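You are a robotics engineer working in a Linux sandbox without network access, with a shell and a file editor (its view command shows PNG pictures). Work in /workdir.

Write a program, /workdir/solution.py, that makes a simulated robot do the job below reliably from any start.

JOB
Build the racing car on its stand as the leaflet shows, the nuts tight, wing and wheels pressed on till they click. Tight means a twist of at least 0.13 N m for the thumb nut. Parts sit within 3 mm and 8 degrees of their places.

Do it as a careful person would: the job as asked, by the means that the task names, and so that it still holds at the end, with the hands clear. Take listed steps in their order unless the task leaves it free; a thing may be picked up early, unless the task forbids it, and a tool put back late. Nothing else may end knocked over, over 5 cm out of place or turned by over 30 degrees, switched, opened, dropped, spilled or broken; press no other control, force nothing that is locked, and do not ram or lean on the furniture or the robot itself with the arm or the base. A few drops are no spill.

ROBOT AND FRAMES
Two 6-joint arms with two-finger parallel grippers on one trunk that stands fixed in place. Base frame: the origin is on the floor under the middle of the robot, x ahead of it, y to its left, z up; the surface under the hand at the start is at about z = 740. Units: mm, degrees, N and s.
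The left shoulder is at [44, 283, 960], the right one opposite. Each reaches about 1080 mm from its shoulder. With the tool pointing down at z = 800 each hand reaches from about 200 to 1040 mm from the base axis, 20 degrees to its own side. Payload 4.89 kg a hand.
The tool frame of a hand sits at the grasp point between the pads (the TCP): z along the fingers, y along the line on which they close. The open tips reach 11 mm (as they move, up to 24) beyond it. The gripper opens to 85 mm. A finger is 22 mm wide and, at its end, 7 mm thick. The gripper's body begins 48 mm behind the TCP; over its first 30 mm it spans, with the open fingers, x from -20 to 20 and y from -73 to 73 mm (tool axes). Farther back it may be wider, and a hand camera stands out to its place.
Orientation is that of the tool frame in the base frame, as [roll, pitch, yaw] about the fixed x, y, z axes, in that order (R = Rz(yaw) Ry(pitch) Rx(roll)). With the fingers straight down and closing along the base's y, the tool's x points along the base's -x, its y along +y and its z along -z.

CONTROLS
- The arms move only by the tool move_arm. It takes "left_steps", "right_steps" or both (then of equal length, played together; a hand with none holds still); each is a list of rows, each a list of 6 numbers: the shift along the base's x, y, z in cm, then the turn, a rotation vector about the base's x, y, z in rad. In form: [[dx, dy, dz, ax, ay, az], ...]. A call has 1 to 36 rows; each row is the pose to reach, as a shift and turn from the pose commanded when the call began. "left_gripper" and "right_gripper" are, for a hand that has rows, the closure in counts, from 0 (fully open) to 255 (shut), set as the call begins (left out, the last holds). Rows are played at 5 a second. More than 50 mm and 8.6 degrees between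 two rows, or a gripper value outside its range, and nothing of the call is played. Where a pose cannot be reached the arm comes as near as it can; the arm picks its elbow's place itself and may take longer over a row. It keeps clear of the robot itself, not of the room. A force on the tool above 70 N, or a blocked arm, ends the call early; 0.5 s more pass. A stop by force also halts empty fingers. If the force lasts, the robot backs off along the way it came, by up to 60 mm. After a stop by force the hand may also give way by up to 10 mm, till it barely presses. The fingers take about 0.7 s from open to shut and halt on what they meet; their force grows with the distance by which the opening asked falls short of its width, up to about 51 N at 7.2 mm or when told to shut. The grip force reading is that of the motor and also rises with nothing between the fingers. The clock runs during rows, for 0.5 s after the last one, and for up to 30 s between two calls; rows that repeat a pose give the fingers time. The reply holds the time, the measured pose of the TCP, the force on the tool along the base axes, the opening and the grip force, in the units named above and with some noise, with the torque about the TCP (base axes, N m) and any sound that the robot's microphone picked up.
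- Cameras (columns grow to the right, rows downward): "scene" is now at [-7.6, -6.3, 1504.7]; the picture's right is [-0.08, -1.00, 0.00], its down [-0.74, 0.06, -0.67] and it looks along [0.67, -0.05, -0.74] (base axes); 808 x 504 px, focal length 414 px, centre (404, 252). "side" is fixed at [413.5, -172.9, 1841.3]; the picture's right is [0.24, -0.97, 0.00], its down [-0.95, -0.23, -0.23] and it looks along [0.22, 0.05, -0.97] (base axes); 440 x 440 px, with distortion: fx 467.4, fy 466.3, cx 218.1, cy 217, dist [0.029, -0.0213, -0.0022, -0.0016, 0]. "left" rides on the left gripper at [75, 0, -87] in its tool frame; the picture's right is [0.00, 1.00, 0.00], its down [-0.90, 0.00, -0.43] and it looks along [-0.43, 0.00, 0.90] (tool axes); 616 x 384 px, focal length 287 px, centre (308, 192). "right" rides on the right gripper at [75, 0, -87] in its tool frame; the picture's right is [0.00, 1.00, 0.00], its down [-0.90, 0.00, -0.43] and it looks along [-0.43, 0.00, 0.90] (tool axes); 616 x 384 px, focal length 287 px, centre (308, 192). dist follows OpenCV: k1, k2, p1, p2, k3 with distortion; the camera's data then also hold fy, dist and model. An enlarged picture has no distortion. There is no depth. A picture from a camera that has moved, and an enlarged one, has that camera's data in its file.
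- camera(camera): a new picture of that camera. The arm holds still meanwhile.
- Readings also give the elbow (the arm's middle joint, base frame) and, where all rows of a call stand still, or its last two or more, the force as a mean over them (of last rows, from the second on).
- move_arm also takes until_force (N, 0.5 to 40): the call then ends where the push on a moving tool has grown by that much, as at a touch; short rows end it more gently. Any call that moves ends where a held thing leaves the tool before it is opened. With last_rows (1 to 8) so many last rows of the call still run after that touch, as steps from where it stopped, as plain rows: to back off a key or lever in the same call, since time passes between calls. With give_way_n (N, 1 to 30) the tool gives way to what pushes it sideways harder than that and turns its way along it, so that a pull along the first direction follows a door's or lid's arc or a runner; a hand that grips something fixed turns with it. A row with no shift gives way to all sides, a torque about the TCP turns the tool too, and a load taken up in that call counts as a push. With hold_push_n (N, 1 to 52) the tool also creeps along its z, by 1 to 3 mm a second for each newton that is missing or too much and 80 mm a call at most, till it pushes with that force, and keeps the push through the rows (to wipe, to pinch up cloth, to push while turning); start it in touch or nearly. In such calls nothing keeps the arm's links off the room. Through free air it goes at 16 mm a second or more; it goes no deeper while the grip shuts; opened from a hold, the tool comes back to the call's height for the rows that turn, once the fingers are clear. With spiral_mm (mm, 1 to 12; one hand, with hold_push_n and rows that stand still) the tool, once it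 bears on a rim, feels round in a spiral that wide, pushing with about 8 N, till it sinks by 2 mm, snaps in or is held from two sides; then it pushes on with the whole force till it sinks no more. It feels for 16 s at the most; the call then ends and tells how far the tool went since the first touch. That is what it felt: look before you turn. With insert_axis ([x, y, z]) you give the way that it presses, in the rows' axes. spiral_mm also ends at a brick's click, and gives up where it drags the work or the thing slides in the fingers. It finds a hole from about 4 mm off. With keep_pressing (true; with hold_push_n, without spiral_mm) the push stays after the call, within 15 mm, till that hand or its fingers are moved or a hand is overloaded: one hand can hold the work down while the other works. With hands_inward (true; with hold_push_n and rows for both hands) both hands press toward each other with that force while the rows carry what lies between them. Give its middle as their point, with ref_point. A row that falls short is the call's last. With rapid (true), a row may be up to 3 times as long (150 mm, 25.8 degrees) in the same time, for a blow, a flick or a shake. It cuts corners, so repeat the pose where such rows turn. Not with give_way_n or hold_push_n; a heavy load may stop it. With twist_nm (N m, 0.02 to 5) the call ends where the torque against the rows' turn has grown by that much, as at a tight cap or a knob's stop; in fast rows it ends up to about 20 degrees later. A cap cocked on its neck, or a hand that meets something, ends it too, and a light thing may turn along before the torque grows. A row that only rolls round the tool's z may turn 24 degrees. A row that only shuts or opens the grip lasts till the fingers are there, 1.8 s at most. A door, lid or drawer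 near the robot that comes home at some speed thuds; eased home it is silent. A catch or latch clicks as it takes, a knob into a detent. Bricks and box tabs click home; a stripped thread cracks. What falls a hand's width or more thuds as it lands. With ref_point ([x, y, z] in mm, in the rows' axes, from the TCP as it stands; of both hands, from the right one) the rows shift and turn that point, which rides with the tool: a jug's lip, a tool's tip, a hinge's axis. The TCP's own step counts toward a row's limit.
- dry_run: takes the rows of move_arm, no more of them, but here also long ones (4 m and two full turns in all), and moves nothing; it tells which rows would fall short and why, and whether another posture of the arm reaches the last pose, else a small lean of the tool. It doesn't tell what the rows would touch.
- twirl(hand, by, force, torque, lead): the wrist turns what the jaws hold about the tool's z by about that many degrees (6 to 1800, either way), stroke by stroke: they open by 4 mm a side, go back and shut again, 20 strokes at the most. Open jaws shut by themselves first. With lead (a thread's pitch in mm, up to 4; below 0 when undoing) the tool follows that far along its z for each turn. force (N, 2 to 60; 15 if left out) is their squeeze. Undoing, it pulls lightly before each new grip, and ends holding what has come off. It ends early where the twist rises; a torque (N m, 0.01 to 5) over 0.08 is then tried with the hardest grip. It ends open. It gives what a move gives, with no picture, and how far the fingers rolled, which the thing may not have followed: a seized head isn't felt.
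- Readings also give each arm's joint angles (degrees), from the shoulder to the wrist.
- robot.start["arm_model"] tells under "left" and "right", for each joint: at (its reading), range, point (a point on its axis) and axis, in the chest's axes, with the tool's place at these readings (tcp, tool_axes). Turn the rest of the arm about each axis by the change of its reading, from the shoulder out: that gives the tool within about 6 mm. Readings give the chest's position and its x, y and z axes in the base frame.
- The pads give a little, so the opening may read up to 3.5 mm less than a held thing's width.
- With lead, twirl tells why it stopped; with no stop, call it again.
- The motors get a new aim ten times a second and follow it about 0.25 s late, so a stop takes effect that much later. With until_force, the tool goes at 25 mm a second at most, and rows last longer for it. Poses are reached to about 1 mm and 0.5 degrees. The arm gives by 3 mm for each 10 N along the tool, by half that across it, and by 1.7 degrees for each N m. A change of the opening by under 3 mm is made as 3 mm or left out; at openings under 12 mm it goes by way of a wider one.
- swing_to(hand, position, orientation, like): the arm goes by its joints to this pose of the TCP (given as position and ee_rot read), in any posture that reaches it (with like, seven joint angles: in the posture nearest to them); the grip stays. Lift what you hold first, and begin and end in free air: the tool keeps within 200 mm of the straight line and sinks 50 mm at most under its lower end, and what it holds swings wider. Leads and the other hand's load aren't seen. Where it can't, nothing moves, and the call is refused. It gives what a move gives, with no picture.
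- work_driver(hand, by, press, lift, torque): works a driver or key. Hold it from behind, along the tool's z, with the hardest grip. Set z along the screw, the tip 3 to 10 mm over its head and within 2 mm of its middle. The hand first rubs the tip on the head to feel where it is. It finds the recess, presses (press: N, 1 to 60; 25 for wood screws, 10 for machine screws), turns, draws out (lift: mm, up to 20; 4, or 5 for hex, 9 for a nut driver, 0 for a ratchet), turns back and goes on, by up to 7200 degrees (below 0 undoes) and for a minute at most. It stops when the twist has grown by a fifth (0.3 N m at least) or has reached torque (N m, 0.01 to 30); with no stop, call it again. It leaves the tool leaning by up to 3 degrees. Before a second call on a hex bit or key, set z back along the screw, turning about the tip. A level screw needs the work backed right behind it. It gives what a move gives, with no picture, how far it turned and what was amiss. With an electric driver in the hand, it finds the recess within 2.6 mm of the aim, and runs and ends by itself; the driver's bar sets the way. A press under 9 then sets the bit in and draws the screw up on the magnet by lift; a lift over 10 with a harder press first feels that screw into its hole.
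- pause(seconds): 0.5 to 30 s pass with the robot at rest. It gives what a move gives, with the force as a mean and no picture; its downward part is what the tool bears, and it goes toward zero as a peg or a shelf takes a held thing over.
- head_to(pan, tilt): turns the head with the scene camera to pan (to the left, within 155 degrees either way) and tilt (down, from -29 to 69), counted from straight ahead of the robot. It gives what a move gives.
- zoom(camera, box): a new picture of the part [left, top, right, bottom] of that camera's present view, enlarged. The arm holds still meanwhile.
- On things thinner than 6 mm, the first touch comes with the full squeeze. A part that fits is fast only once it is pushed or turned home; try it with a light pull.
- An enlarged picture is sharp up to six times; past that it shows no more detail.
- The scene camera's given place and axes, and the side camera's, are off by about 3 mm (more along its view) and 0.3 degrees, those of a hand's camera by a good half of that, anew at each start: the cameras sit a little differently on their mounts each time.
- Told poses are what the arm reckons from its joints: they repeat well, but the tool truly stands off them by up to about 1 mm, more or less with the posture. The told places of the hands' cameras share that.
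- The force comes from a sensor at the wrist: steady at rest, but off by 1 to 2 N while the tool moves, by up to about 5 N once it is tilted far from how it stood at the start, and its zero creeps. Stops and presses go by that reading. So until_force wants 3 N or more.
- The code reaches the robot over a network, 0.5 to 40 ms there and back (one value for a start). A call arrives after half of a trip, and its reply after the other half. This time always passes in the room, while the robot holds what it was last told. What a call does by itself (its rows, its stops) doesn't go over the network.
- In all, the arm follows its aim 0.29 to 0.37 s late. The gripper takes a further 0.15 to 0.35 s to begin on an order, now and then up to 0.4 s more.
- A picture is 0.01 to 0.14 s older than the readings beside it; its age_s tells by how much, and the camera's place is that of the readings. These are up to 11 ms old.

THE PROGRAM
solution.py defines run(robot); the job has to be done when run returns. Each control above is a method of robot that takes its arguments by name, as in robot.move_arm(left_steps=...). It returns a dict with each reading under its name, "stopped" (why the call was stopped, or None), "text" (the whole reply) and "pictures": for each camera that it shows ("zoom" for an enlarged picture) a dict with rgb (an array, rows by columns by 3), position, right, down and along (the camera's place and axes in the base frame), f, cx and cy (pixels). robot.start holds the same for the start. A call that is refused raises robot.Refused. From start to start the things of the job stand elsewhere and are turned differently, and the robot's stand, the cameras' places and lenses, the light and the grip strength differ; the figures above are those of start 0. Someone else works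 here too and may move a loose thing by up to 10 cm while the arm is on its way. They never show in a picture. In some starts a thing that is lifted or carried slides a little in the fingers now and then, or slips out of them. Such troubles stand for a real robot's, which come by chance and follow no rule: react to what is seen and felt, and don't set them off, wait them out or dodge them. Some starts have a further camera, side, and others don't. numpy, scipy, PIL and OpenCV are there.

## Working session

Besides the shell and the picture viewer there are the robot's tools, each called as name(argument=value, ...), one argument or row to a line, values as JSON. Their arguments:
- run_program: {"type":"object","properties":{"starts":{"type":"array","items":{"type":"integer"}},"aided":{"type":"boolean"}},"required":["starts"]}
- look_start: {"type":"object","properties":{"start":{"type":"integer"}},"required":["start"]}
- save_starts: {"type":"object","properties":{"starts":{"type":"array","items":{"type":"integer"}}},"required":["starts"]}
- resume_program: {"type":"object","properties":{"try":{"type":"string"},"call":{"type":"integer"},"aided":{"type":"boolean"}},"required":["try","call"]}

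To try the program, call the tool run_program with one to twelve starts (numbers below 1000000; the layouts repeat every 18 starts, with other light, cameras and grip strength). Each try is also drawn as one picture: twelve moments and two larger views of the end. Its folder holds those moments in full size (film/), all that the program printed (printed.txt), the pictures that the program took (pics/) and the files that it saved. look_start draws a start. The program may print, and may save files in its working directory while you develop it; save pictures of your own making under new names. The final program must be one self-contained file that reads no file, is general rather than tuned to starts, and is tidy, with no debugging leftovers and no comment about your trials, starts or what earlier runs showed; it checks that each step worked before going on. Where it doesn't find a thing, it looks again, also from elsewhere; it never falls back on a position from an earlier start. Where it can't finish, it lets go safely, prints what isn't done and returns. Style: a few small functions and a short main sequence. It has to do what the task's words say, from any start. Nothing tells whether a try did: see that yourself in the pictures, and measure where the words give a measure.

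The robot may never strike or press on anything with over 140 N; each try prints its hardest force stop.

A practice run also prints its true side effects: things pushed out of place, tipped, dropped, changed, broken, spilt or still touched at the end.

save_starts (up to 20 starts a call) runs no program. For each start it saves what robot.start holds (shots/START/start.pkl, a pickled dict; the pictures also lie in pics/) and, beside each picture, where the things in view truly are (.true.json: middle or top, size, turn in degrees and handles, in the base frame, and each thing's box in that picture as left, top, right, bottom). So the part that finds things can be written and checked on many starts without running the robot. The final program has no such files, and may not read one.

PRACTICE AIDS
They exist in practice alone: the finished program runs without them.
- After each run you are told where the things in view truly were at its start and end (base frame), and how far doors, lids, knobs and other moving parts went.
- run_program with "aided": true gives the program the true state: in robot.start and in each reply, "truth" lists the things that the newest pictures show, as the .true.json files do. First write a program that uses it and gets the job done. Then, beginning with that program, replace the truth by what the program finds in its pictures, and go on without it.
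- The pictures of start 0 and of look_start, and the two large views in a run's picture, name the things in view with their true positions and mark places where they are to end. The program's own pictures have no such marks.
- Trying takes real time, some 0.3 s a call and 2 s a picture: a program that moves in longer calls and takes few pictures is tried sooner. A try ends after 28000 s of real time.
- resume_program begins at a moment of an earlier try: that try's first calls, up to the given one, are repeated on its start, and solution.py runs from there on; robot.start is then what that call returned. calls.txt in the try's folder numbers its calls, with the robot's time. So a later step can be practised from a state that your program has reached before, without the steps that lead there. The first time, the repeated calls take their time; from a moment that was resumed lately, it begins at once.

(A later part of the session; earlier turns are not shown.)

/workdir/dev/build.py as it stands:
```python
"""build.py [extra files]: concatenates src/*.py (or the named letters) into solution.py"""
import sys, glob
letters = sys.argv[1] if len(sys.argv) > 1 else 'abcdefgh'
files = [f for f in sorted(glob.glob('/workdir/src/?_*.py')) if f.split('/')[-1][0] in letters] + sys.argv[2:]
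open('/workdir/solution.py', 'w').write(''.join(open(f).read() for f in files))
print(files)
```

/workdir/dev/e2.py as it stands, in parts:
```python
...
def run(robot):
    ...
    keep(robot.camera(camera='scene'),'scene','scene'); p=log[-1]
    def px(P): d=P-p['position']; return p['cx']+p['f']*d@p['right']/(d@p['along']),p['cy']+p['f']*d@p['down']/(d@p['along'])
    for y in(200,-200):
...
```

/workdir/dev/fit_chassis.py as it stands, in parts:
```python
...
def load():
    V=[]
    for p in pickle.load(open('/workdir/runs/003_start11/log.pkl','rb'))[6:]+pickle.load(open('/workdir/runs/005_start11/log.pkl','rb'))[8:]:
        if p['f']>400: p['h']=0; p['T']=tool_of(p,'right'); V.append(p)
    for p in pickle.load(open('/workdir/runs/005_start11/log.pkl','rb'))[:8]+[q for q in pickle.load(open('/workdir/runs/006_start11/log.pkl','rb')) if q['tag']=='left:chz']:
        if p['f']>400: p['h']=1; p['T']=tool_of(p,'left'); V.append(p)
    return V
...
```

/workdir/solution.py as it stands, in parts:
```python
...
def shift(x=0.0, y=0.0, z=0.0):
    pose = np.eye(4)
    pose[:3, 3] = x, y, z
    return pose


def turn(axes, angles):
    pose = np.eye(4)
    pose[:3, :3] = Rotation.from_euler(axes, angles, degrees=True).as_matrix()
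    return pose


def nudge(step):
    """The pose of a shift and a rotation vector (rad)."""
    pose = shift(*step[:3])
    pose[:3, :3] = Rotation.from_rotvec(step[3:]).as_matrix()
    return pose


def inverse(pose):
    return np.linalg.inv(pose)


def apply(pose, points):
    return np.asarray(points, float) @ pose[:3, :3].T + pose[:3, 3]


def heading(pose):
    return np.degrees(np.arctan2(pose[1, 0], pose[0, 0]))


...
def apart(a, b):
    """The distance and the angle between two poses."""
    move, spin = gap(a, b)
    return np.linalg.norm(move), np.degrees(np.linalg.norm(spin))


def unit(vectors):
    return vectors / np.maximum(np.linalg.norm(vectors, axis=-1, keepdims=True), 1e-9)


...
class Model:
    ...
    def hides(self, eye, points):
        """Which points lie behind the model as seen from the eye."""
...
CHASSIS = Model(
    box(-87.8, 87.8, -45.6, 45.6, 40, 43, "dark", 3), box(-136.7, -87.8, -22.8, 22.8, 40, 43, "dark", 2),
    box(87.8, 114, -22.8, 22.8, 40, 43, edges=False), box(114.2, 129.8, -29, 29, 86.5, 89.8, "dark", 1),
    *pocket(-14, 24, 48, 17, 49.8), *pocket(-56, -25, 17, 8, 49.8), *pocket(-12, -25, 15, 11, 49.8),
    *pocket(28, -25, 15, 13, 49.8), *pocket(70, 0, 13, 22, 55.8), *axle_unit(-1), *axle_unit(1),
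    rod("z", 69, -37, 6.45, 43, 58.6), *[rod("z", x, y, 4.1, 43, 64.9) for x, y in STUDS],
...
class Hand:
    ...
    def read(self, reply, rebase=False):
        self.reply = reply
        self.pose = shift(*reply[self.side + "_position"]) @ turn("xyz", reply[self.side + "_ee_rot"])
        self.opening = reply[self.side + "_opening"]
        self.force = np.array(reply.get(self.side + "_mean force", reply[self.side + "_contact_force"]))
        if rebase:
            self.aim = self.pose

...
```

run_program(
  starts=[10,11,12,13,14,15,16,17],
  aided=true,
)

```text
start 10: the program ran to its end; ended at 73 s after 53 calls; force stops 0; side effects: none; picture: runs/011_start10/film.png
truly, at the start (base frame, mm): car battery middle [722.0, 264.0, 751.0], turned 32.0 degrees; finned controller middle [575.0, -14.0, 751.0], turned -16.0 degrees; small receiver middle [668.0, 41.0, 749.0], turned 17.0 degrees; steering servo middle [573.0, -138.0, 757.0], turned -71.0 degrees; car motor middle [520.0, -349.0, 753.0], turned -73.0 degrees; battery strap middle [722.0, 116.0, 747.0], turned -60.0 degrees; front bumper middle [916.0, -204.0, 748.0], turned -5.0 degrees; aerial tube middle [646.0, -220.0, 808.0], turned -84.0 degrees; racing wheel middle [488.0, 197.0, 776.0], turned -28.0 degrees; racing wheel middle [456.0, 137.0, 776.0], turned 152.0 degrees; racing wheel middle [562.0, 157.0, 776.0], turned -28.0 degrees; racing wheel middle [530.0, 97.0, 776.0], turned 152.0 degrees; thumb nut middle [610.0, -305.0, 746.0], turned -22.0 degrees; rear wing middle [768.0, -182.0, 750.0], turned -111.0 degrees; mended receiver middle [640.0, 416.0, 752.0], turned -86.0 degrees; wheel board middle [508.0, 148.0, 746.0], turned -118.0 degrees
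truly, at the end (base frame, mm): car battery middle [722.0, 264.0, 751.0], turned 32.0 degrees; finned controller middle [575.0, -14.0, 751.0], turned -16.0 degrees; small receiver middle [668.0, 41.0, 749.0], turned 17.0 degrees; steering servo middle [573.0, -138.0, 757.0], turned -71.0 degrees; car motor middle [520.0, -349.0, 753.0], turned -73.0 degrees; battery strap middle [722.0, 116.0, 747.0], turned -60.0 degrees; front bumper middle [916.0, -204.0, 748.0], turned -5.0 degrees; aerial tube middle [646.0, -220.0, 808.0], turned -84.0 degrees; racing wheel middle [488.0, 197.0, 776.0], turned -28.0 degrees; racing wheel middle [456.0, 137.0, 776.0], turned 152.0 degrees; racing wheel middle [562.0, 157.0, 776.0], turned -28.0 degrees; racing wheel middle [530.0, 97.0, 776.0], turned 152.0 degrees; thumb nut middle [610.0, -305.0, 746.0], turned -22.0 degrees; rear wing middle [768.0, -182.0, 750.0], turned -111.0 degrees; brown mailer right front ear middle [498.0, 599.0, 741.0], turned to -0.0 degrees (shut 90.0, open 0.0); brown mailer right inner wall middle [575.0, 532.0, 741.0], turned to -0.0 degrees (shut 90.0, open 0.0)
truly, parts that move: brown mailer right front ear turns from 90 (shut) to 0 (open) degrees: -0 at the start, -0 to -0 on the way, -0 at the end; brown mailer right inner wall turns from 90 (shut) to 0 (open) degrees: -0 at the start, -0 to -0 on the way, -0 at the end
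None [-38.6, -22.7, 0.0, 114.1, 91.4, 89.9, -38.5] 38.44621158889748
None [-38.8, -22.7, 0.0, 114.1, 91.3, 89.9, -38.8] -38.739897419624704
[660. -40. 740.]

start 11: the program ran to its end; ended at 75 s after 53 calls; force stops 0; side effects: none; picture: runs/011_start11/film.png
truly, at the start (base frame, mm): car battery middle [835.0, 137.0, 751.0], turned 6.0 degrees; finned controller middle [830.0, 18.0, 751.0], turned 75.0 degrees; small receiver middle [742.0, -185.0, 749.0], turned -49.0 degrees; steering servo middle [604.0, -342.0, 757.0], turned -2.0 degrees; car motor middle [771.0, 25.0, 753.0], turned 87.0 degrees; battery strap middle [977.0, 178.0, 747.0], turned -92.0 degrees; front bumper middle [734.0, -273.0, 748.0], turned -110.0 degrees; aerial tube middle [768.0, -394.0, 808.0], turned -62.0 degrees; racing wheel middle [542.0, 94.0, 776.0], turned -4.0 degrees; racing wheel middle [537.0, 27.0, 776.0], turned 176.0 degrees; racing wheel middle [626.0, 88.0, 776.0], turned -4.0 degrees; racing wheel middle [621.0, 20.0, 776.0], turned 176.0 degrees; thumb nut middle [594.0, -195.0, 746.0], turned 29.0 degrees; rear wing middle [833.0, -289.0, 750.0], turned -87.0 degrees; wheel board middle [580.0, 57.0, 746.0], turned -94.0 degrees; car chassis middle [714.0, -90.0, 811.0], turned -90.0 degrees
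truly, at the end (base frame, mm): car battery middle [835.0, 137.0, 751.0], turned 6.0 degrees; finned controller middle [830.0, 18.0, 751.0], turned 75.0 degrees; small receiver middle [742.0, -185.0, 749.0], turned -49.0 degrees; steering servo middle [604.0, -342.0, 757.0], turned -2.0 degrees; car motor middle [771.0, 25.0, 753.0], turned 87.0 degrees; battery strap middle [977.0, 178.0, 747.0], turned -92.0 degrees; front bumper middle [734.0, -273.0, 748.0], turned -110.0 degrees; aerial tube middle [768.0, -394.0, 808.0], turned -62.0 degrees; racing wheel middle [542.0, 94.0, 776.0], turned -4.0 degrees; racing wheel middle [537.0, 27.0, 776.0], turned 176.0 degrees; racing wheel middle [626.0, 88.0, 776.0], turned -4.0 degrees; racing wheel middle [621.0, 20.0, 776.0], turned 176.0 degrees; thumb nut middle [594.0, -195.0, 746.0], turned 29.0 degrees; thumb nut middle [832.0, -102.0, 746.0], turned 0.0 degrees; rear wing middle [833.0, -289.0, 750.0], turned -87.0 degrees; brown mailer right front ear middle [548.0, 549.0, 741.0], turned to -0.0 degrees (shut 90.0, open 0.0)
truly, parts that move: brown mailer right front ear turns from 90 (shut) to 0 (open) degrees: -0 at the start, -0 to -0 on the way, -0 at the end; brown mailer front wall turns from 90 (shut) to 0 (open) degrees: 0 at the start, 0 to 0 on the way, 0 at the end
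None [-38.7, -22.7, 0.0, 114.2, 91.4, 89.9, -38.6] 38.65599675266342
None [-38.7, -22.7, 0.0, 114.2, 91.5, 89.9, -38.7] -38.65179448530403
[710. -80. 740.]

start 12: the program ran to its end; ended at 75 s after 53 calls; force stops 0; side effects: none; picture: runs/011_start12/film.png
truly, at the start (base frame, mm): car battery middle [809.0, 336.0, 751.0], turned -91.0 degrees; finned controller middle [466.0, -60.0, 751.0], turned 9.0 degrees; small receiver middle [902.0, -7.0, 749.0], turned -132.0 degrees; steering servo middle [580.0, 55.0, 757.0], turned 44.0 degrees; car motor middle [770.0, 216.0, 753.0], turned -31.0 degrees; battery strap middle [869.0, 234.0, 747.0], turned 45.0 degrees; front bumper middle [830.0, -31.0, 748.0], turned -120.0 degrees; aerial tube middle [867.0, -169.0, 808.0], turned -125.0 degrees; racing wheel middle [548.0, 215.0, 776.0], turned 16.0 degrees; racing wheel middle [566.0, 150.0, 776.0], turned -164.0 degrees; racing wheel middle [629.0, 238.0, 776.0], turned 16.0 degrees; racing wheel middle [647.0, 172.0, 776.0], turned -164.0 degrees; thumb nut middle [551.0, -99.0, 746.0], turned 41.0 degrees; thumb nut middle [522.0, -177.0, 746.0], turned 91.0 degrees; rear wing middle [698.0, -48.0, 750.0], turned 160.0 degrees; wheel board middle [597.0, 194.0, 746.0], turned -74.0 degrees
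truly, at the end (base frame, mm): car battery middle [809.0, 336.0, 751.0], turned -91.0 degrees; finned controller middle [466.0, -60.0, 751.0], turned 9.0 degrees; small receiver middle [902.0, -7.0, 749.0], turned -132.0 degrees; steering servo middle [580.0, 55.0, 757.0], turned 44.0 degrees; car motor middle [770.0, 216.0, 753.0], turned -31.0 degrees; battery strap middle [869.0, 234.0, 747.0], turned 45.0 degrees; front bumper middle [830.0, -31.0, 748.0], turned -120.0 degrees; aerial tube middle [867.0, -169.0, 808.0], turned -125.0 degrees; racing wheel middle [548.0, 215.0, 776.0], turned 16.0 degrees; racing wheel middle [566.0, 150.0, 776.0], turned -164.0 degrees; racing wheel middle [629.0, 238.0, 776.0], turned 16.0 degrees; racing wheel middle [647.0, 172.0, 776.0], turned -164.0 degrees; thumb nut middle [551.0, -99.0, 746.0], turned 41.0 degrees; thumb nut middle [522.0, -177.0, 746.0], turned 91.0 degrees; rear wing middle [698.0, -48.0, 750.0], turned 160.0 degrees; brown mailer right front ear middle [598.0, 699.0, 741.0], turned to -0.0 degrees (shut 90.0, open 0.0)
truly, parts that move: brown mailer right front ear turns from 90 (shut) to 0 (open) degrees: -0 at the start, -0 to -0 on the way, -0 at the end
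None [-38.6, -22.7, 0.0, 114.2, 91.4, 89.9, -38.6] 38.62517354899299
None [-38.6, -22.7, 0.0, 114.1, 91.3, 89.9, -38.7] -38.61975517378736
[770.  65. 740.]

start 13: the program ran to its end; ended at 74 s after 53 calls; force stops 0; side effects: none; picture: runs/011_start13/film.png
truly, at the start (base frame, mm): car battery middle [431.0, 99.0, 751.0], turned 56.0 degrees; finned controller middle [536.0, 23.0, 751.0], turned -180.0 degrees; small receiver middle [542.0, -218.0, 749.0], turned 26.0 degrees; steering servo middle [509.0, -95.0, 757.0], turned 92.0 degrees; car motor middle [427.0, -208.0, 753.0], turned 147.0 degrees; battery strap middle [729.0, 260.0, 747.0], turned -112.0 degrees; front bumper middle [619.0, -136.0, 748.0], turned 36.0 degrees; aerial tube middle [710.0, -167.0, 808.0], turned -79.0 degrees; racing wheel middle [516.0, 355.0, 776.0], turned -1.0 degrees; racing wheel middle [515.0, 287.0, 776.0], turned 180.0 degrees; racing wheel middle [600.0, 354.0, 776.0], turned -1.0 degrees; racing wheel middle [599.0, 286.0, 776.0], turned 180.0 degrees; thumb nut middle [611.0, -39.0, 746.0], turned 60.0 degrees; thumb nut middle [679.0, -61.0, 746.0], turned -32.0 degrees; rear wing middle [798.0, -210.0, 750.0], turned -122.0 degrees; propeller duct middle [595.0, -342.0, 754.0], turned -90.0 degrees
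truly, at the end (base frame, mm): car battery middle [431.0, 99.0, 751.0], turned 56.0 degrees; finned controller middle [536.0, 23.0, 751.0], turned -180.0 degrees; small receiver middle [542.0, -218.0, 749.0], turned 26.0 degrees; steering servo middle [509.0, -95.0, 757.0], turned 92.0 degrees; car motor middle [427.0, -208.0, 753.0], turned 147.0 degrees; battery strap middle [729.0, 260.0, 747.0], turned -112.0 degrees; front bumper middle [619.0, -136.0, 748.0], turned 36.0 degrees; aerial tube middle [710.0, -167.0, 808.0], turned -79.0 degrees; racing wheel middle [516.0, 355.0, 776.0], turned -1.0 degrees; racing wheel middle [515.0, 287.0, 776.0], turned 180.0 degrees; racing wheel middle [600.0, 354.0, 776.0], turned -1.0 degrees; racing wheel middle [599.0, 286.0, 776.0], turned 180.0 degrees; thumb nut middle [611.0, -39.0, 746.0], turned 60.0 degrees; thumb nut middle [679.0, -61.0, 746.0], turned -32.0 degrees; rear wing middle [798.0, -210.0, 750.0], turned -122.0 degrees; propeller duct middle [595.0, -458.0, 754.0], turned -90.0 degrees
None [-38.7, -22.7, 0.0, 114.2, 91.5, 89.9, -38.6] 38.67678384730146
None [-38.7, -22.7, 0.0, 114.2, 91.5, 89.9, -38.7] -38.624474089700065
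[665.  65. 740.]

start 14: the program ran to its end; ended at 72 s after 53 calls; force stops 0; side effects: none; picture: runs/011_start14/film.png
truly, at the start (base frame, mm): car battery middle [431.0, 100.0, 751.0], turned 78.0 degrees; finned controller middle [670.0, -144.0, 751.0], turned 67.0 degrees; small receiver middle [717.0, -286.0, 749.0], turned -79.0 degrees; steering servo middle [830.0, -146.0, 757.0], turned -137.0 degrees; car motor middle [491.0, -78.0, 753.0], turned 100.0 degrees; battery strap middle [805.0, 114.0, 747.0], turned 89.0 degrees; front bumper middle [559.0, 35.0, 748.0], turned -163.0 degrees; aerial tube middle [791.0, -332.0, 808.0], turned -63.0 degrees; racing wheel middle [710.0, 249.0, 776.0], turned 8.0 degrees; racing wheel middle [719.0, 181.0, 776.0], turned -172.0 degrees; racing wheel middle [793.0, 260.0, 776.0], turned 8.0 degrees; racing wheel middle [802.0, 193.0, 776.0], turned -172.0 degrees; thumb nut middle [622.0, -111.0, 746.0], turned 124.0 degrees; thumb nut middle [666.0, -247.0, 746.0], turned 36.0 degrees; rear wing middle [955.0, -341.0, 750.0], turned 66.0 degrees; wheel board middle [755.0, 220.0, 746.0], turned -82.0 degrees
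truly, at the end (base frame, mm): car battery middle [431.0, 100.0, 751.0], turned 78.0 degrees; finned controller middle [670.0, -144.0, 751.0], turned 67.0 degrees; small receiver middle [717.0, -286.0, 749.0], turned -79.0 degrees; steering servo middle [830.0, -146.0, 757.0], turned -137.0 degrees; car motor middle [491.0, -78.0, 753.0], turned 100.0 degrees; battery strap middle [805.0, 114.0, 747.0], turned 89.0 degrees; front bumper middle [559.0, 35.0, 748.0], turned -163.0 degrees; aerial tube middle [791.0, -332.0, 808.0], turned -63.0 degrees; racing wheel middle [710.0, 249.0, 776.0], turned 8.0 degrees; racing wheel middle [719.0, 181.0, 776.0], turned -172.0 degrees; racing wheel middle [793.0, 260.0, 776.0], turned 8.0 degrees; racing wheel middle [802.0, 193.0, 776.0], turned -172.0 degrees; thumb nut middle [622.0, -111.0, 746.0], turned 124.0 degrees; thumb nut middle [666.0, -247.0, 746.0], turned 36.0 degrees; rear wing middle [955.0, -341.0, 750.0], turned 66.0 degrees; brown mailer right front ear middle [548.0, 599.0, 741.0], turned to -0.0 degrees (shut 90.0, open 0.0)
truly, parts that move: brown mailer right front ear turns from 90 (shut) to 0 (open) degrees: -0 at the start, -0 to -0 on the way, -0 at the end
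None [-38.7, -22.7, 0.0, 114.2, 91.5, 89.9, -38.6] 38.71777936571996
None [-38.7, -22.8, 0.0, 114.2, 91.5, 89.9, -38.7] -38.67707061476244
[715. -40. 740.]

start 15: the program ran to its end; ended at 72 s after 53 calls; force stops 0; side effects: none; picture: runs/011_start15/film.png
truly, at the start (base frame, mm): car battery middle [902.0, 234.0, 751.0], turned 74.0 degrees; finned controller middle [674.0, 36.0, 751.0], turned 103.0 degrees; small receiver middle [719.0, -10.0, 749.0], turned -174.0 degrees; steering servo middle [583.0, -233.0, 757.0], turned 151.0 degrees; car motor middle [463.0, -194.0, 753.0], turned -53.0 degrees; battery strap middle [707.0, 137.0, 747.0], turned -161.0 degrees; front bumper middle [557.0, 55.0, 748.0], turned 168.0 degrees; aerial tube middle [526.0, -262.0, 808.0], turned -95.0 degrees; racing wheel middle [457.0, 198.0, 776.0], turned 29.0 degrees; racing wheel middle [491.0, 139.0, 776.0], turned -150.0 degrees; racing wheel middle [530.0, 239.0, 776.0], turned 29.0 degrees; racing wheel middle [564.0, 180.0, 776.0], turned -150.0 degrees; thumb nut middle [712.0, -325.0, 746.0], turned -137.0 degrees; thumb nut middle [660.0, -336.0, 746.0], turned 6.0 degrees; rear wing middle [680.0, -154.0, 750.0], turned -61.0 degrees; wheel board middle [510.0, 188.0, 746.0], turned -61.0 degrees
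truly, at the end (base frame, mm): car battery middle [902.0, 234.0, 751.0], turned 74.0 degrees; finned controller middle [674.0, 36.0, 751.0], turned 103.0 degrees; steering servo middle [583.0, -233.0, 757.0], turned 151.0 degrees; car motor middle [463.0, -194.0, 753.0], turned -53.0 degrees; battery strap middle [707.0, 137.0, 747.0], turned -161.0 degrees; front bumper middle [557.0, 55.0, 748.0], turned 168.0 degrees; aerial tube middle [526.0, -262.0, 808.0], turned -95.0 degrees; racing wheel middle [457.0, 198.0, 776.0], turned 29.0 degrees; racing wheel middle [491.0, 139.0, 776.0], turned -150.0 degrees; racing wheel middle [530.0, 239.0, 776.0], turned 29.0 degrees; racing wheel middle [564.0, 180.0, 776.0], turned -150.0 degrees; thumb nut middle [712.0, -325.0, 746.0], turned -137.0 degrees; thumb nut middle [660.0, -336.0, 746.0], turned 6.0 degrees; rear wing middle [680.0, -154.0, 750.0], turned -61.0 degrees; brown mailer right front ear middle [448.0, 599.0, 741.0], turned to -0.0 degrees (shut 90.0, open 0.0); propeller duct middle [545.0, -558.0, 754.0], turned -90.0 degrees
truly, parts that move: brown mailer right front ear turns from 90 (shut) to 0 (open) degrees: -0 at the start, -0 to -0 on the way, -0 at the end
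None [-38.7, -22.7, 0.0, 114.1, 91.4, 89.9, -38.6] 38.62350025538699
None [-38.7, -22.7, 0.0, 114.2, 91.4, 89.9, -38.8] -38.82063696253713
[610. -45. 740.]

start 16: the program ran to its end; ended at 73 s after 53 calls; force stops 0; side effects: none; picture: runs/011_start16/film.png
truly, at the start (base frame, mm): car battery middle [740.0, 353.0, 751.0], turned 175.0 degrees; finned controller middle [618.0, -51.0, 751.0], turned 114.0 degrees; small receiver middle [508.0, -146.0, 749.0], turned -142.0 degrees; steering servo middle [342.0, -49.0, 757.0], turned 161.0 degrees; car motor middle [386.0, 139.0, 753.0], turned 113.0 degrees; battery strap middle [630.0, 404.0, 747.0], turned 177.0 degrees; front bumper middle [704.0, -182.0, 748.0], turned -61.0 degrees; aerial tube middle [621.0, -143.0, 808.0], turned -102.0 degrees; racing wheel middle [465.0, 323.0, 776.0], turned 3.0 degrees; racing wheel middle [469.0, 255.0, 776.0], turned -177.0 degrees; racing wheel middle [549.0, 327.0, 776.0], turned 3.0 degrees; racing wheel middle [552.0, 260.0, 776.0], turned -177.0 degrees; thumb nut middle [569.0, -183.0, 746.0], turned -28.0 degrees; thumb nut middle [677.0, -23.0, 746.0], turned 110.0 degrees; rear wing middle [696.0, 213.0, 750.0], turned -148.0 degrees; wheel board middle [508.0, 291.0, 746.0], turned -87.0 degrees
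truly, at the end (base frame, mm): car battery middle [740.0, 353.0, 751.0], turned 175.0 degrees; finned controller middle [618.0, -51.0, 751.0], turned 114.0 degrees; small receiver middle [508.0, -146.0, 749.0], turned -142.0 degrees; steering servo middle [342.0, -49.0, 757.0], turned 161.0 degrees; car motor middle [386.0, 139.0, 753.0], turned 113.0 degrees; battery strap middle [630.0, 404.0, 747.0], turned 177.0 degrees; front bumper middle [704.0, -182.0, 748.0], turned -61.0 degrees; aerial tube middle [621.0, -143.0, 808.0], turned -102.0 degrees; racing wheel middle [465.0, 323.0, 776.0], turned 3.0 degrees; racing wheel middle [469.0, 255.0, 776.0], turned -177.0 degrees; racing wheel middle [549.0, 327.0, 776.0], turned 3.0 degrees; racing wheel middle [552.0, 260.0, 776.0], turned -177.0 degrees; thumb nut middle [569.0, -183.0, 746.0], turned -28.0 degrees; thumb nut middle [677.0, -23.0, 746.0], turned 110.0 degrees; rear wing middle [696.0, 213.0, 750.0], turned -148.0 degrees; propeller duct middle [545.0, -458.0, 754.0], turned -90.0 degrees
None [-38.6, -22.7, 0.0, 114.1, 91.4, 89.9, -38.7] 38.638875316405105
None [-38.6, -22.7, 0.0, 114.2, 91.5, 89.9, -38.6] -38.63265063733523
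[610.  55. 740.]

start 17: the program ran to its end; ended at 72 s after 53 calls; force stops 0; side effects: none; picture: runs/011_start17/film.png
truly, at the start (base frame, mm): car battery middle [769.0, 220.0, 751.0], turned 96.0 degrees; finned controller middle [463.0, -422.0, 751.0], turned 76.0 degrees; small receiver middle [541.0, -31.0, 749.0], turned -160.0 degrees; steering servo middle [491.0, -270.0, 757.0], turned -175.0 degrees; car motor middle [774.0, 68.0, 753.0], turned -127.0 degrees; battery strap middle [820.0, 154.0, 747.0], turned 79.0 degrees; front bumper middle [410.0, -110.0, 748.0], turned 99.0 degrees; aerial tube middle [631.0, -320.0, 808.0], turned -125.0 degrees; racing wheel middle [497.0, 154.0, 776.0], turned 26.0 degrees; racing wheel middle [526.0, 92.0, 776.0], turned -154.0 degrees; racing wheel middle [572.0, 190.0, 776.0], turned 26.0 degrees; racing wheel middle [602.0, 129.0, 776.0], turned -154.0 degrees; thumb nut middle [560.0, -129.0, 746.0], turned -165.0 degrees; thumb nut middle [767.0, -34.0, 746.0], turned -9.0 degrees; rear wing middle [723.0, -166.0, 750.0], turned 4.0 degrees; aerial block middle [631.0, -320.0, 751.0], turned -125.0 degrees
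truly, at the end (base frame, mm): car battery middle [769.0, 220.0, 751.0], turned 96.0 degrees; finned controller middle [463.0, -422.0, 751.0], turned 76.0 degrees; small receiver middle [541.0, -31.0, 749.0], turned -160.0 degrees; steering servo middle [491.0, -270.0, 757.0], turned -175.0 degrees; car motor middle [774.0, 68.0, 753.0], turned -127.0 degrees; battery strap middle [820.0, 154.0, 747.0], turned 79.0 degrees; front bumper middle [410.0, -110.0, 748.0], turned 99.0 degrees; aerial tube middle [631.0, -320.0, 808.0], turned -125.0 degrees; racing wheel middle [497.0, 154.0, 776.0], turned 26.0 degrees; racing wheel middle [526.0, 92.0, 776.0], turned -154.0 degrees; racing wheel middle [572.0, 190.0, 776.0], turned 26.0 degrees; racing wheel middle [602.0, 129.0, 776.0], turned -154.0 degrees; thumb nut middle [560.0, -129.0, 746.0], turned -165.0 degrees; thumb nut middle [767.0, -34.0, 746.0], turned -9.0 degrees; rear wing middle [723.0, -166.0, 750.0], turned 4.0 degrees; brown mailer right front ear middle [498.0, 549.0, 741.0], turned to -0.0 degrees (shut 90.0, open 0.0)
truly, parts that move: brown mailer right front ear turns from 90 (shut) to 0 (open) degrees: -0 at the start, -0 to -0 on the way, -0 at the end
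None [-38.7, -22.8, 0.0, 114.2, 91.4, 89.9, -38.7] 38.67681690871944
None [-38.6, -22.8, 0.0, 114.3, 91.5, 89.9, -38.6] -38.651778877204634
[670. -85. 740.]
```

```bash
cd /workdir
cat > src/c_vision.py <<'EOF'


# ---------------------------------------------------------------- seeing

WOOD = np.array([190, 160, 115])
# Ranges of hue, saturation and brightness, once the table top has been given the colour WOOD.
COLOURS = {"wood": (26, 50, 0.22, 0.56, 0.25, 9), "yellow": (33, 64, 0.6, 1, 0.14, 9),
           "orange": (12, 32, 0.56, 1, 0.2, 9), "red": (-16, 14, 0.42, 1, 0.12, 9),
           "pink": (-45, 3, 0.25, 1, 0.3, 9), "purple": (250, 318, 0.22, 1, 0.12, 9),
           "blue": (200, 238, 0.3, 1, 0.2, 9), "green": (90, 155, 0.25, 1, 0.12, 9),
           "white": (0, 360, 0, 0.22, 0.45, 9), "grey": (0, 360, 0, 0.26, 0.1, 0.75),
           "metal": (0, 360, 0, 0.3, 0, 9), "dark": (0, 360, 0, 0.3, 0, 0.45)}


def coloured(rgb, colour):
    hue, saturation, brightness = cv2.split(cv2.cvtColor(rgb / np.float32(255), cv2.COLOR_RGB2HSV))
    h0, h1, s0, s1, v0, v1 = COLOURS[colour]
    mask = ((hue - h0) % 360 <= h1 - h0) & (saturation >= s0) & (saturation <= s1)
    return mask & (brightness >= v0) & (brightness <= v1) | (colour == "dark") & (brightness < 0.14)


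class View:
    """A picture and the pose of its camera. `blockers` are the models and poses of known things that may hide others."""

    def __init__(self, rgb, focal, centre, pose, blockers=()):
        self.rgb, self.focal, self.centre, self.pose = rgb, focal, np.array(centre, float), pose
        self.blockers, self.size = list(blockers), np.array(rgb.shape[1::-1])

    def local(self, pose, points):
        return apply(inverse(self.pose) @ pose, points)

    def pixels(self, local):
        return local[..., :2] / np.maximum(local[..., 2:], 1) * self.focal + self.centre

    def cut(self, point, radius, grain):
        """A small view of all within the radius of a point, with pixels of `grain` mm there."""
        local = self.local(np.eye(4), point)
        scale = local[2] / self.focal / grain
        half = int(radius * np.linalg.norm(local) / local[2] / grain)
        corner = half - self.pixels(local) * scale
        rgb = cv2.GaussianBlur(self.rgb, (0, 0), 0.4 / scale) if scale < 0.7 else self.rgb
        rgb = cv2.warpAffine(rgb, np.c_[np.eye(2) * scale, corner], (2 * half + 1,) * 2, borderValue=WOOD.tolist())
        return View(rgb, self.focal * scale, self.centre * scale + corner, self.pose, self.blockers)

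    def paint(self, model, pose, canvas, ink):
        """Draws the solids of a model, each with the value that `ink` gives for its colour."""
        relative = inverse(self.pose) @ pose
        for solid in model.solids:
            corners, value = apply(relative, solid.corners), ink(solid.colour)
            turned_away = solid.low == solid.high and relative[:3, :3] @ solid.up @ corners[0] * solid.facing > 0
            front, back = corners[corners[:, 2] > 10], corners[corners[:, 2] <= 10]
            if value is None or turned_away or not len(front):
                continue
            cuts = front[:, None] + (back - front[:, None]) * (front[:, None, 2:] - 10) / (front[:, None] - back)[..., 2:]
            outline = self.pixels(np.vstack([front, cuts.reshape(-1, 3)]))
            cv2.fillConvexPoly(canvas, cv2.convexHull(np.round(outline * 8).astype(np.int32)), value, shift=3)
        return canvas

    @cached_property
    def hidden(self):
        canvas = np.zeros(self.size[::-1], np.uint8)
        for model, pose in self.blockers:
            self.paint(model, pose, canvas, lambda colour: 1)
        return cv2.dilate(canvas, np.ones((3, 3))) > 0

    def from_above(self, mask, points):
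        """The values of a mask where these points of the room appear."""
        spots = self.pixels(self.local(np.eye(4), points)).astype(np.float32)
        return cv2.remap((mask & ~self.hidden).astype(np.float32), spots[..., 0], spots[..., 1], cv2.INTER_LINEAR)

    def visible(self, model, pose, most=700):
        """The edge samples of a model that should show in this picture."""
        edges, eye = model.edges, apply(inverse(pose), self.pose[:3, 3])
        first, second = ((edges[:, k:k + 3] * (eye - edges[:, :3])).sum(1) > 0 for k in (6, 9))
        local = self.local(pose, edges[:, :3])
        inside = (np.abs(self.pixels(local) - self.size / 2) < self.size / 2 - 6).all(1) & (local[:, 2] > 30)
        edges = edges[inside & np.where(edges[:, 12] > 0, first | second, first != second)]
        edges = edges[np.unique(np.linspace(0, len(edges) - 1, min(most, len(edges))).astype(int))]
        for other, where in [(model, pose), *(b for b in self.blockers if b[0] is not model)]:
            to_other = inverse(where)
            edges = edges[~other.hides(apply(to_other, self.pose[:3, 3]), apply(to_other @ pose, edges[:, :3]))]
        return edges


class Camera:
    """Turns the pictures of one camera into views in which the table top has the colour WOOD."""

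    def __init__(self):
        self.gains = None

    def view(self, picture, pose=None, blockers=()):
        rgb = picture["rgb"].astype(np.float32)
        sample = rgb[::4, ::4]
        if self.gains is None:
            warm = sample[(sample[..., 0] > 90) & (sample[..., 0] > 1.25 * sample[..., 2])]
            self.gains = (WOOD / np.median(warm, axis=0)).astype(np.float32)
        wood = sample[coloured(sample * self.gains, "wood")] * self.gains
        exposure = WOOD[0] / np.percentile(wood[:, 0], 60) if len(wood) > 400 else 1
        if pose is None:
            pose = nudge([*picture["position"], 0, 0, 0])
            pose[:3, :3] = Rotation.from_matrix(np.c_[picture["right"], picture["down"], picture["along"]]).as_matrix()
        centre = picture["cx"] - 0.5, picture["cy"] - 0.5
        return View(rgb * self.gains * np.float32(exposure), picture["f"], centre, pose, blockers)


PROFILE = np.arange(-17, 18)


def edge_evidence(view, edges, pose, reach):
    """Looks across each edge sample for steps in the picture.

    Gives the samples in the camera's frame, the direction across each, the mm per profile step, and per step the
    exact place and the weight of a colour step there.
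    """
    local = view.local(pose, edges[:, :3])
    spots, scale = view.pixels(local), view.focal / local[:, 2]
    along = unit(view.pixels(view.local(pose, edges[:, :3] + 0.1 * edges[:, 3:6])) - spots)
    across = along[:, ::-1] * [1, -1]
    stride = max(0.8, reach * np.median(scale) / 14)
    smooth = cv2.GaussianBlur(np.sqrt(view.rgb + 8) * 20, (0, 0), stride)
    line = spots[:, None] + across[:, None] * PROFILE[:, None] * stride
    lines = [np.float32(line + along[:, None] * k * stride) for k in (-2.5, 0, 2.5)]
    left, middle, right = (cv2.remap(smooth, g[..., 0], g[..., 1], cv2.INTER_LINEAR, borderMode=cv2.BORDER_REPLICATE)
                           for g in lines)
    profile = (left + middle + right) / 3
    slope = np.linalg.norm(profile[:, 2:] - profile[:, :-2], axis=2) / 2
    before, here, after = slope[:, :-2], slope[:, 1:-1], slope[:, 2:]
    peak = (here > before) & (here >= after)
    places = PROFILE[2:-2] + peak * (before - after) / np.minimum(2 * (before - 2 * here + after), -1e-6)
    strength = np.maximum(here - np.linalg.norm(left - right, axis=2)[:, 2:-2] / 5, 0) ** 3
    direction = np.c_[across, -(across * local[:, :2]).sum(1) / local[:, 2]]
    return local, direction, stride / scale, places, peak * strength / (strength + 3.5 ** 3)


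def edge_rows(sights, pivot, motion, correction, reach):
    """Stacks the evidence of all sights with how each edge moves as the thing (6) and the camera's mount (6) do."""
    stacks = []
    for view, model, pose, moves in sights:
        view = View(view.rgb, view.focal, view.centre, view.pose @ correction, view.blockers)
        pose = motion @ pose if moves else pose
        edges = view.visible(model, pose)
        if len(edges) > 5:
            local, direction, *evidence = edge_evidence(view, edges, pose, reach)
            to_pivot = inverse(motion @ pivot) @ view.pose
            point, way = apply(to_pivot, local), direction @ to_pivot[:3, :3].T * moves
            stacks.append((np.c_[way, np.cross(point, way), -direction, -np.cross(local, direction)], *evidence))
    return [np.concatenate(column) for column in zip(*stacks)]


def best_guess(slopes, grain, weights, spread):
    """Of many random steps within the spread, the one that puts most edges on colour steps."""
    steps = np.random.default_rng(0).uniform(-1.6, 1.6, (3000, len(spread))) * spread
    steps *= np.linspace(0, 1, len(steps))[:, None] ** 0.2
    some = np.arange(0, len(grain), len(grain) // 300 + 1)
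    near = np.pad(cv2.GaussianBlur(np.float32(weights[some]), (7, 1), 1.4), ((0, 0), (1, 1)), constant_values=0.03)
    index = np.clip(np.round(steps @ slopes[some].T / grain[some]) + near.shape[1] // 2, 0, near.shape[1] - 1)
    scores = near[np.arange(len(some)), index.astype(int)].mean(1)
    return steps[np.argmax(scores * (1 - 0.01 * ((steps / spread) ** 2).sum(1)))]


def align(sights, pivot, spread, mount_spread=(0,) * 6):
    """Moves a thing until its edges lie on those in the pictures.

    A sight is a view, a model, its pose and whether it moves with the thing. The spreads say how far the thing may be
    off along and about the pivot's axes, and the camera on its mount (mm, degrees). Gives the thing's motion in the
    base frame, the mount's correction, and the share of the edges that were found.
    """
    spread = np.maximum(np.r_[spread, mount_spread], 1e-3) * np.tile(np.repeat([1, np.pi / 180], 3), 2)
    widest = 2 * max(spread[:3].max(), spread[6:9].max(), 1)
    state, share = np.zeros(12), 0.0
    for stage, reach in enumerate((widest, widest / 2, 1.4, 0.9, 0.6)):
        rows = edge_rows(sights, pivot, pivot @ nudge(state[:6]) @ inverse(pivot), nudge(state[6:]), reach)
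        if not rows:
            break
        slopes, grain, places, weights = rows
        step = best_guess(slopes, grain, weights, spread) if stage == 0 else np.zeros(12)
        for width in np.geomspace(0.25 * reach, 0.15 * reach, 5):
            width = np.maximum(width, 0.8 * grain)
            miss = places * grain[:, None] - (slopes @ step)[:, None]
            pull = weights * np.exp(-0.5 * (miss / width[:, None]) ** 2)
            total = pull.sum(1)
            weighted = slopes.T * total / (total + 0.15) / width ** 2 / 8
            step += np.linalg.solve(weighted @ slopes + np.diag(spread ** -2),
                                    weighted @ ((pull * miss).sum(1) / (total + 1e-9)) - (state + step) / spread ** 2)
        state, share = state + step, np.minimum(total, 1).mean()
    return pivot @ nudge(state[:6]) @ inverse(pivot), nudge(state[6:]), share


def measure(views, model, pose, spread, pivot=None):
    """The pose of a thing that is roughly known, and the share of its edges that were found."""
    pivot = shift(*apply(pose, model.middle)) if pivot is None else pivot
    motion, _, share = align([(view, model, pose, True) for view in views], pivot, spread)
    return motion @ pose, share


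def likeness(view, model, colour, poses, slack):
    """How well the model's colours match at each pose, shifted level by up to the slack; best first, with the poses."""
    grain = max(0.8, model.reach / 45)
    middle = apply(poses[0], model.middle)
    patch = view.cut(middle, model.reach + 6 + slack, grain)
    names = list(dict.fromkeys([colour] + [solid.colour for solid in model.solids if solid.colour]))
    masks = np.float32(np.dstack([np.where(patch.hidden, 0.3, coloured(patch.rgb, name)) for name in names]))
    border, found = int(slack / grain), []
    for pose in poses:
        drawn = patch.paint(model, pose, np.zeros(masks.shape[:2], np.uint8), lambda c: c and names.index(c) + 1)
        areas = np.float32(drawn[..., None] == np.arange(1, len(names) + 1))
        roots = np.sqrt(areas.sum((0, 1)) + 10)
        template = areas / roots / (areas.sum((0, 1)) / roots + 1e-6).sum()
        ring = (cv2.dilate(drawn, np.ones((9, 9))) > 0) & (cv2.dilate(drawn, np.ones((3, 3))) == 0)
        template[..., 0] -= 0.7 * ring / max(ring.sum(), 1)
        template = template[border:len(template) - border, border:len(template) - border]
        _, score, _, spot = cv2.minMaxLoc(cv2.matchTemplate(masks, np.float32(template), cv2.TM_CCORR))
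        pixel = patch.pixels(patch.local(pose, model.middle)) + spot - border
        ray = patch.pose[:3, :3] @ np.r_[(pixel - patch.centre) / patch.focal, 1]
        start, eye = apply(pose, model.middle), patch.pose[:3, 3]
        found.append((score, shift(*eye + ray * (start[2] - eye[2]) / ray[2] - start) @ pose))
    return sorted(found, key=lambda item: -item[0])


TABLE_GRID = np.stack(np.meshgrid(np.arange(200.0, 1150, 3), np.arange(-660.0, 660, 3), 0.0), -1)[:, :, 0]


def colour_spots(view, colour, height, size, most):
    """Points at a height round which the most of a colour shows, at least `size` apart."""
    points = TABLE_GRID + (0, 0, height)
    amount = cv2.GaussianBlur(view.from_above(coloured(view.rgb, colour), points), (0, 0), size / 9)
    spots = []
    while len(spots) < most and amount.max() > 0.08:
        spots.append(points[np.unravel_index(amount.argmax(), amount.shape)])
        amount[np.linalg.norm(points - spots[-1], axis=2) < size] = 0
    return spots


def recognise(view, model, colour, point, rests, slack):
    """The best match of a thing near a point of the table, as a score and a pose; `rests` are its ways to lie."""
    matches = []
    for rest, period in rests:
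        poses = [shift(*point) @ turn("z", yaw) @ rest for yaw in range(0, period, 10)]
        poses = [shift(*point[:2] - apply(pose, model.middle)[:2]) @ pose for pose in poses]
        ranked = likeness(view, model, colour, poses, slack)
        matches += [ranked[0], *[m for m in ranked if apart(m[1], ranked[0][1])[1] > 50][:1]]
    best = max(matches, key=lambda match: match[0])
    results = [(0.0, best[1])]
    for score, pose in matches:
        if score > max(0.3, best[0] - 0.12):
            pose, share = measure([view], model, pose, (2, 2, 0, 0, 0, 4))
            results.append(((likeness(view, model, colour, [pose], 0)[0][0] + share) / 2, pose))
    return max(results, key=lambda result: result[0])
EOF
cat > dev/lib.py <<'EOF'
"""loads src files (letters) into this namespace + helpers for logged pictures"""
import glob as _g, os as _o, pickle, sys, time
for _f in sorted(_g.glob('/workdir/src/?_*.py')): exec(compile(open(_f).read(),_f,'exec'))
np.set_printoptions(suppress=True,linewidth=170,precision=2)
def log(s): return pickle.load(open(sorted(_g.glob(f'/workdir/runs/0[01][019]_start{s}/log.pkl'))[-1],'rb'))
def overlay(view,things,gamma=.7,scale=1):
    im=np.ascontiguousarray((np.clip(view.rgb/255.,0,1)**gamma*255).astype(np.uint8)[...,::-1])
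    if scale!=1: im=cv2.resize(im,None,fx=scale,fy=scale,interpolation=cv2.INTER_CUBIC if scale>1 else cv2.INTER_AREA)
    for model,pose in things:
        for u,v in (view.pixels(view.local(pose,view.visible(model,pose,3000)[:,:3]))+.5)*scale-.5: cv2.circle(im,(int(u*16),int(v*16)),9,(0,255,0),-1,cv2.LINE_AA,4)
    return im
def sheet(ims,cols,path='/tmp/a.png'):
    ims=list(ims); h=max(i.shape[0] for i in ims); w=max(i.shape[1] for i in ims); ims=[np.pad(i,((0,h-i.shape[0]),(0,w-i.shape[1]),(0,0))) for i in ims]
    while len(ims)%cols: ims.append(ims[0]*0)
    cv2.imwrite(path,np.vstack([np.hstack(ims[k:k+cols]) for k in range(0,len(ims),cols)]))
def six(T): return np.r_[T[:3,3],np.degrees(Rotation.from_matrix(T[:3,:3]).as_rotvec())]
def xyzh(T): return np.r_[T[:3,3],heading(T)]
EOF
cat > dev/t_chassis.py <<'EOF'
from lib import *
out={}; ims=[]
for s in map(int,sys.argv[1:]) if sys.argv[1:] else range(18):
    L=log(s); t=time.time(); cam=Camera(); v=cam.view(L[0])
    R=[recognise(v,CHASSIS,'dark',np.r_[p[:2],740],[(np.eye(4),360)],50) for p in colour_spots(v,'dark',790,90,12)]
    R.sort(key=lambda r:-r[0]); print(s,[round(float(r[0]),2) for r in R[:4]],xyzh(R[0][1]),round(time.time()-t,1))
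    out[s]=R[0][1]
pickle.dump(out,open('/tmp/coarse.pkl','wb'))
EOF
cd dev && python3 t_chassis.py
```

```text
0 [0.66, 0.54, 0.37, 0.33] [720.   -83.08 740.     0.13] 3.1
1 [0.62, 0.42, 0.42, 0.41] [613.93  13.92 740.    -0.06] 2.7
2 [0.41, 0.39, 0.37, 0.36] [1104.14  532.4   740.   -154.23] 3.0
3 [0.64, 0.49, 0.42, 0.41] [625.35 -30.98 740.     0.38] 2.8
4 [0.58, 0.58, 0.43, 0.39] [765.08  58.08 740.    -0.34] 2.8
5 [0.65, 0.65, 0.39, 0.34] [668.75  12.95 740.    -0.28] 3.2
6 [0.34, 0.33, 0.33, 0.33] [1196.71 -309.07  740.    173.95] 2.9
7 [0.64, 0.54, 0.37, 0.37] [669.31 -92.16 740.     0.05] 3.0
8 [0.6, 0.59, 0.39, 0.36] [607.91 112.88 740.     0.3 ] 3.1
9 [0.6, 0.56, 0.39, 0.35] [709.75   8.16 740.    -0.45] 3.1
10 [0.61, 0.36, 0.35, 0.34] [663.98 -39.33 740.    -0.32] 2.9
11 [0.65, 0.35, 0.33, 0.33] [712.85 -88.1  740.     0.1 ] 2.9
12 [0.65, 0.65, 0.41, 0.33] [772.49  64.12 740.     0.21] 2.5
13 [0.66, 0.55, 0.4, 0.37] [664.8   64.2  740.    -0.02] 2.6
14 [0.65, 0.65, 0.38, 0.35] [719.04 -42.91 740.     0.41] 3.3
15 [0.59, 0.36, 0.36, 0.35] [614.32 -47.08 740.     0.05] 2.8
16 [0.68, 0.57, 0.37, 0.36] [614.06  53.9  740.     0.24] 3.1
17 [0.61, 0.54, 0.49, 0.4] [667.11 -84.9  740.     0.19] 3.9
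```

```bash
cd /workdir/dev && cat >> lib.py <<'EOF'
PAL=dict(wood=(90,130,160),yellow=(0,255,255),orange=(0,128,255),red=(0,0,255),pink=(200,100,255),purple=(200,0,140),blue=(255,60,0),green=(0,200,0),white=(255,255,255),grey=(130,130,130),dark=(0,0,0))
def classes(view):
    im=np.zeros((*view.rgb.shape[:2],3),np.uint8); im[:]=(200,200,0)
    for k,c in PAL.items(): im[coloured(view.rgb,k)]=c
    return im
EOF
python3 - <<'EOF'
from lib import *
ims=[]
for s in (2,6,5):
    L=log(s); cam=Camera(); v=cam.view(L[0]); print(cam.gains); v=cam.view(L[2]); ims+=[overlay(v,[],1),classes(v)]
sheet(ims,2)
EOF
```

```text
[1.39 1.39 1.42]
[1.29 1.3  1.37]
[1.48 1.34 1.24]
```

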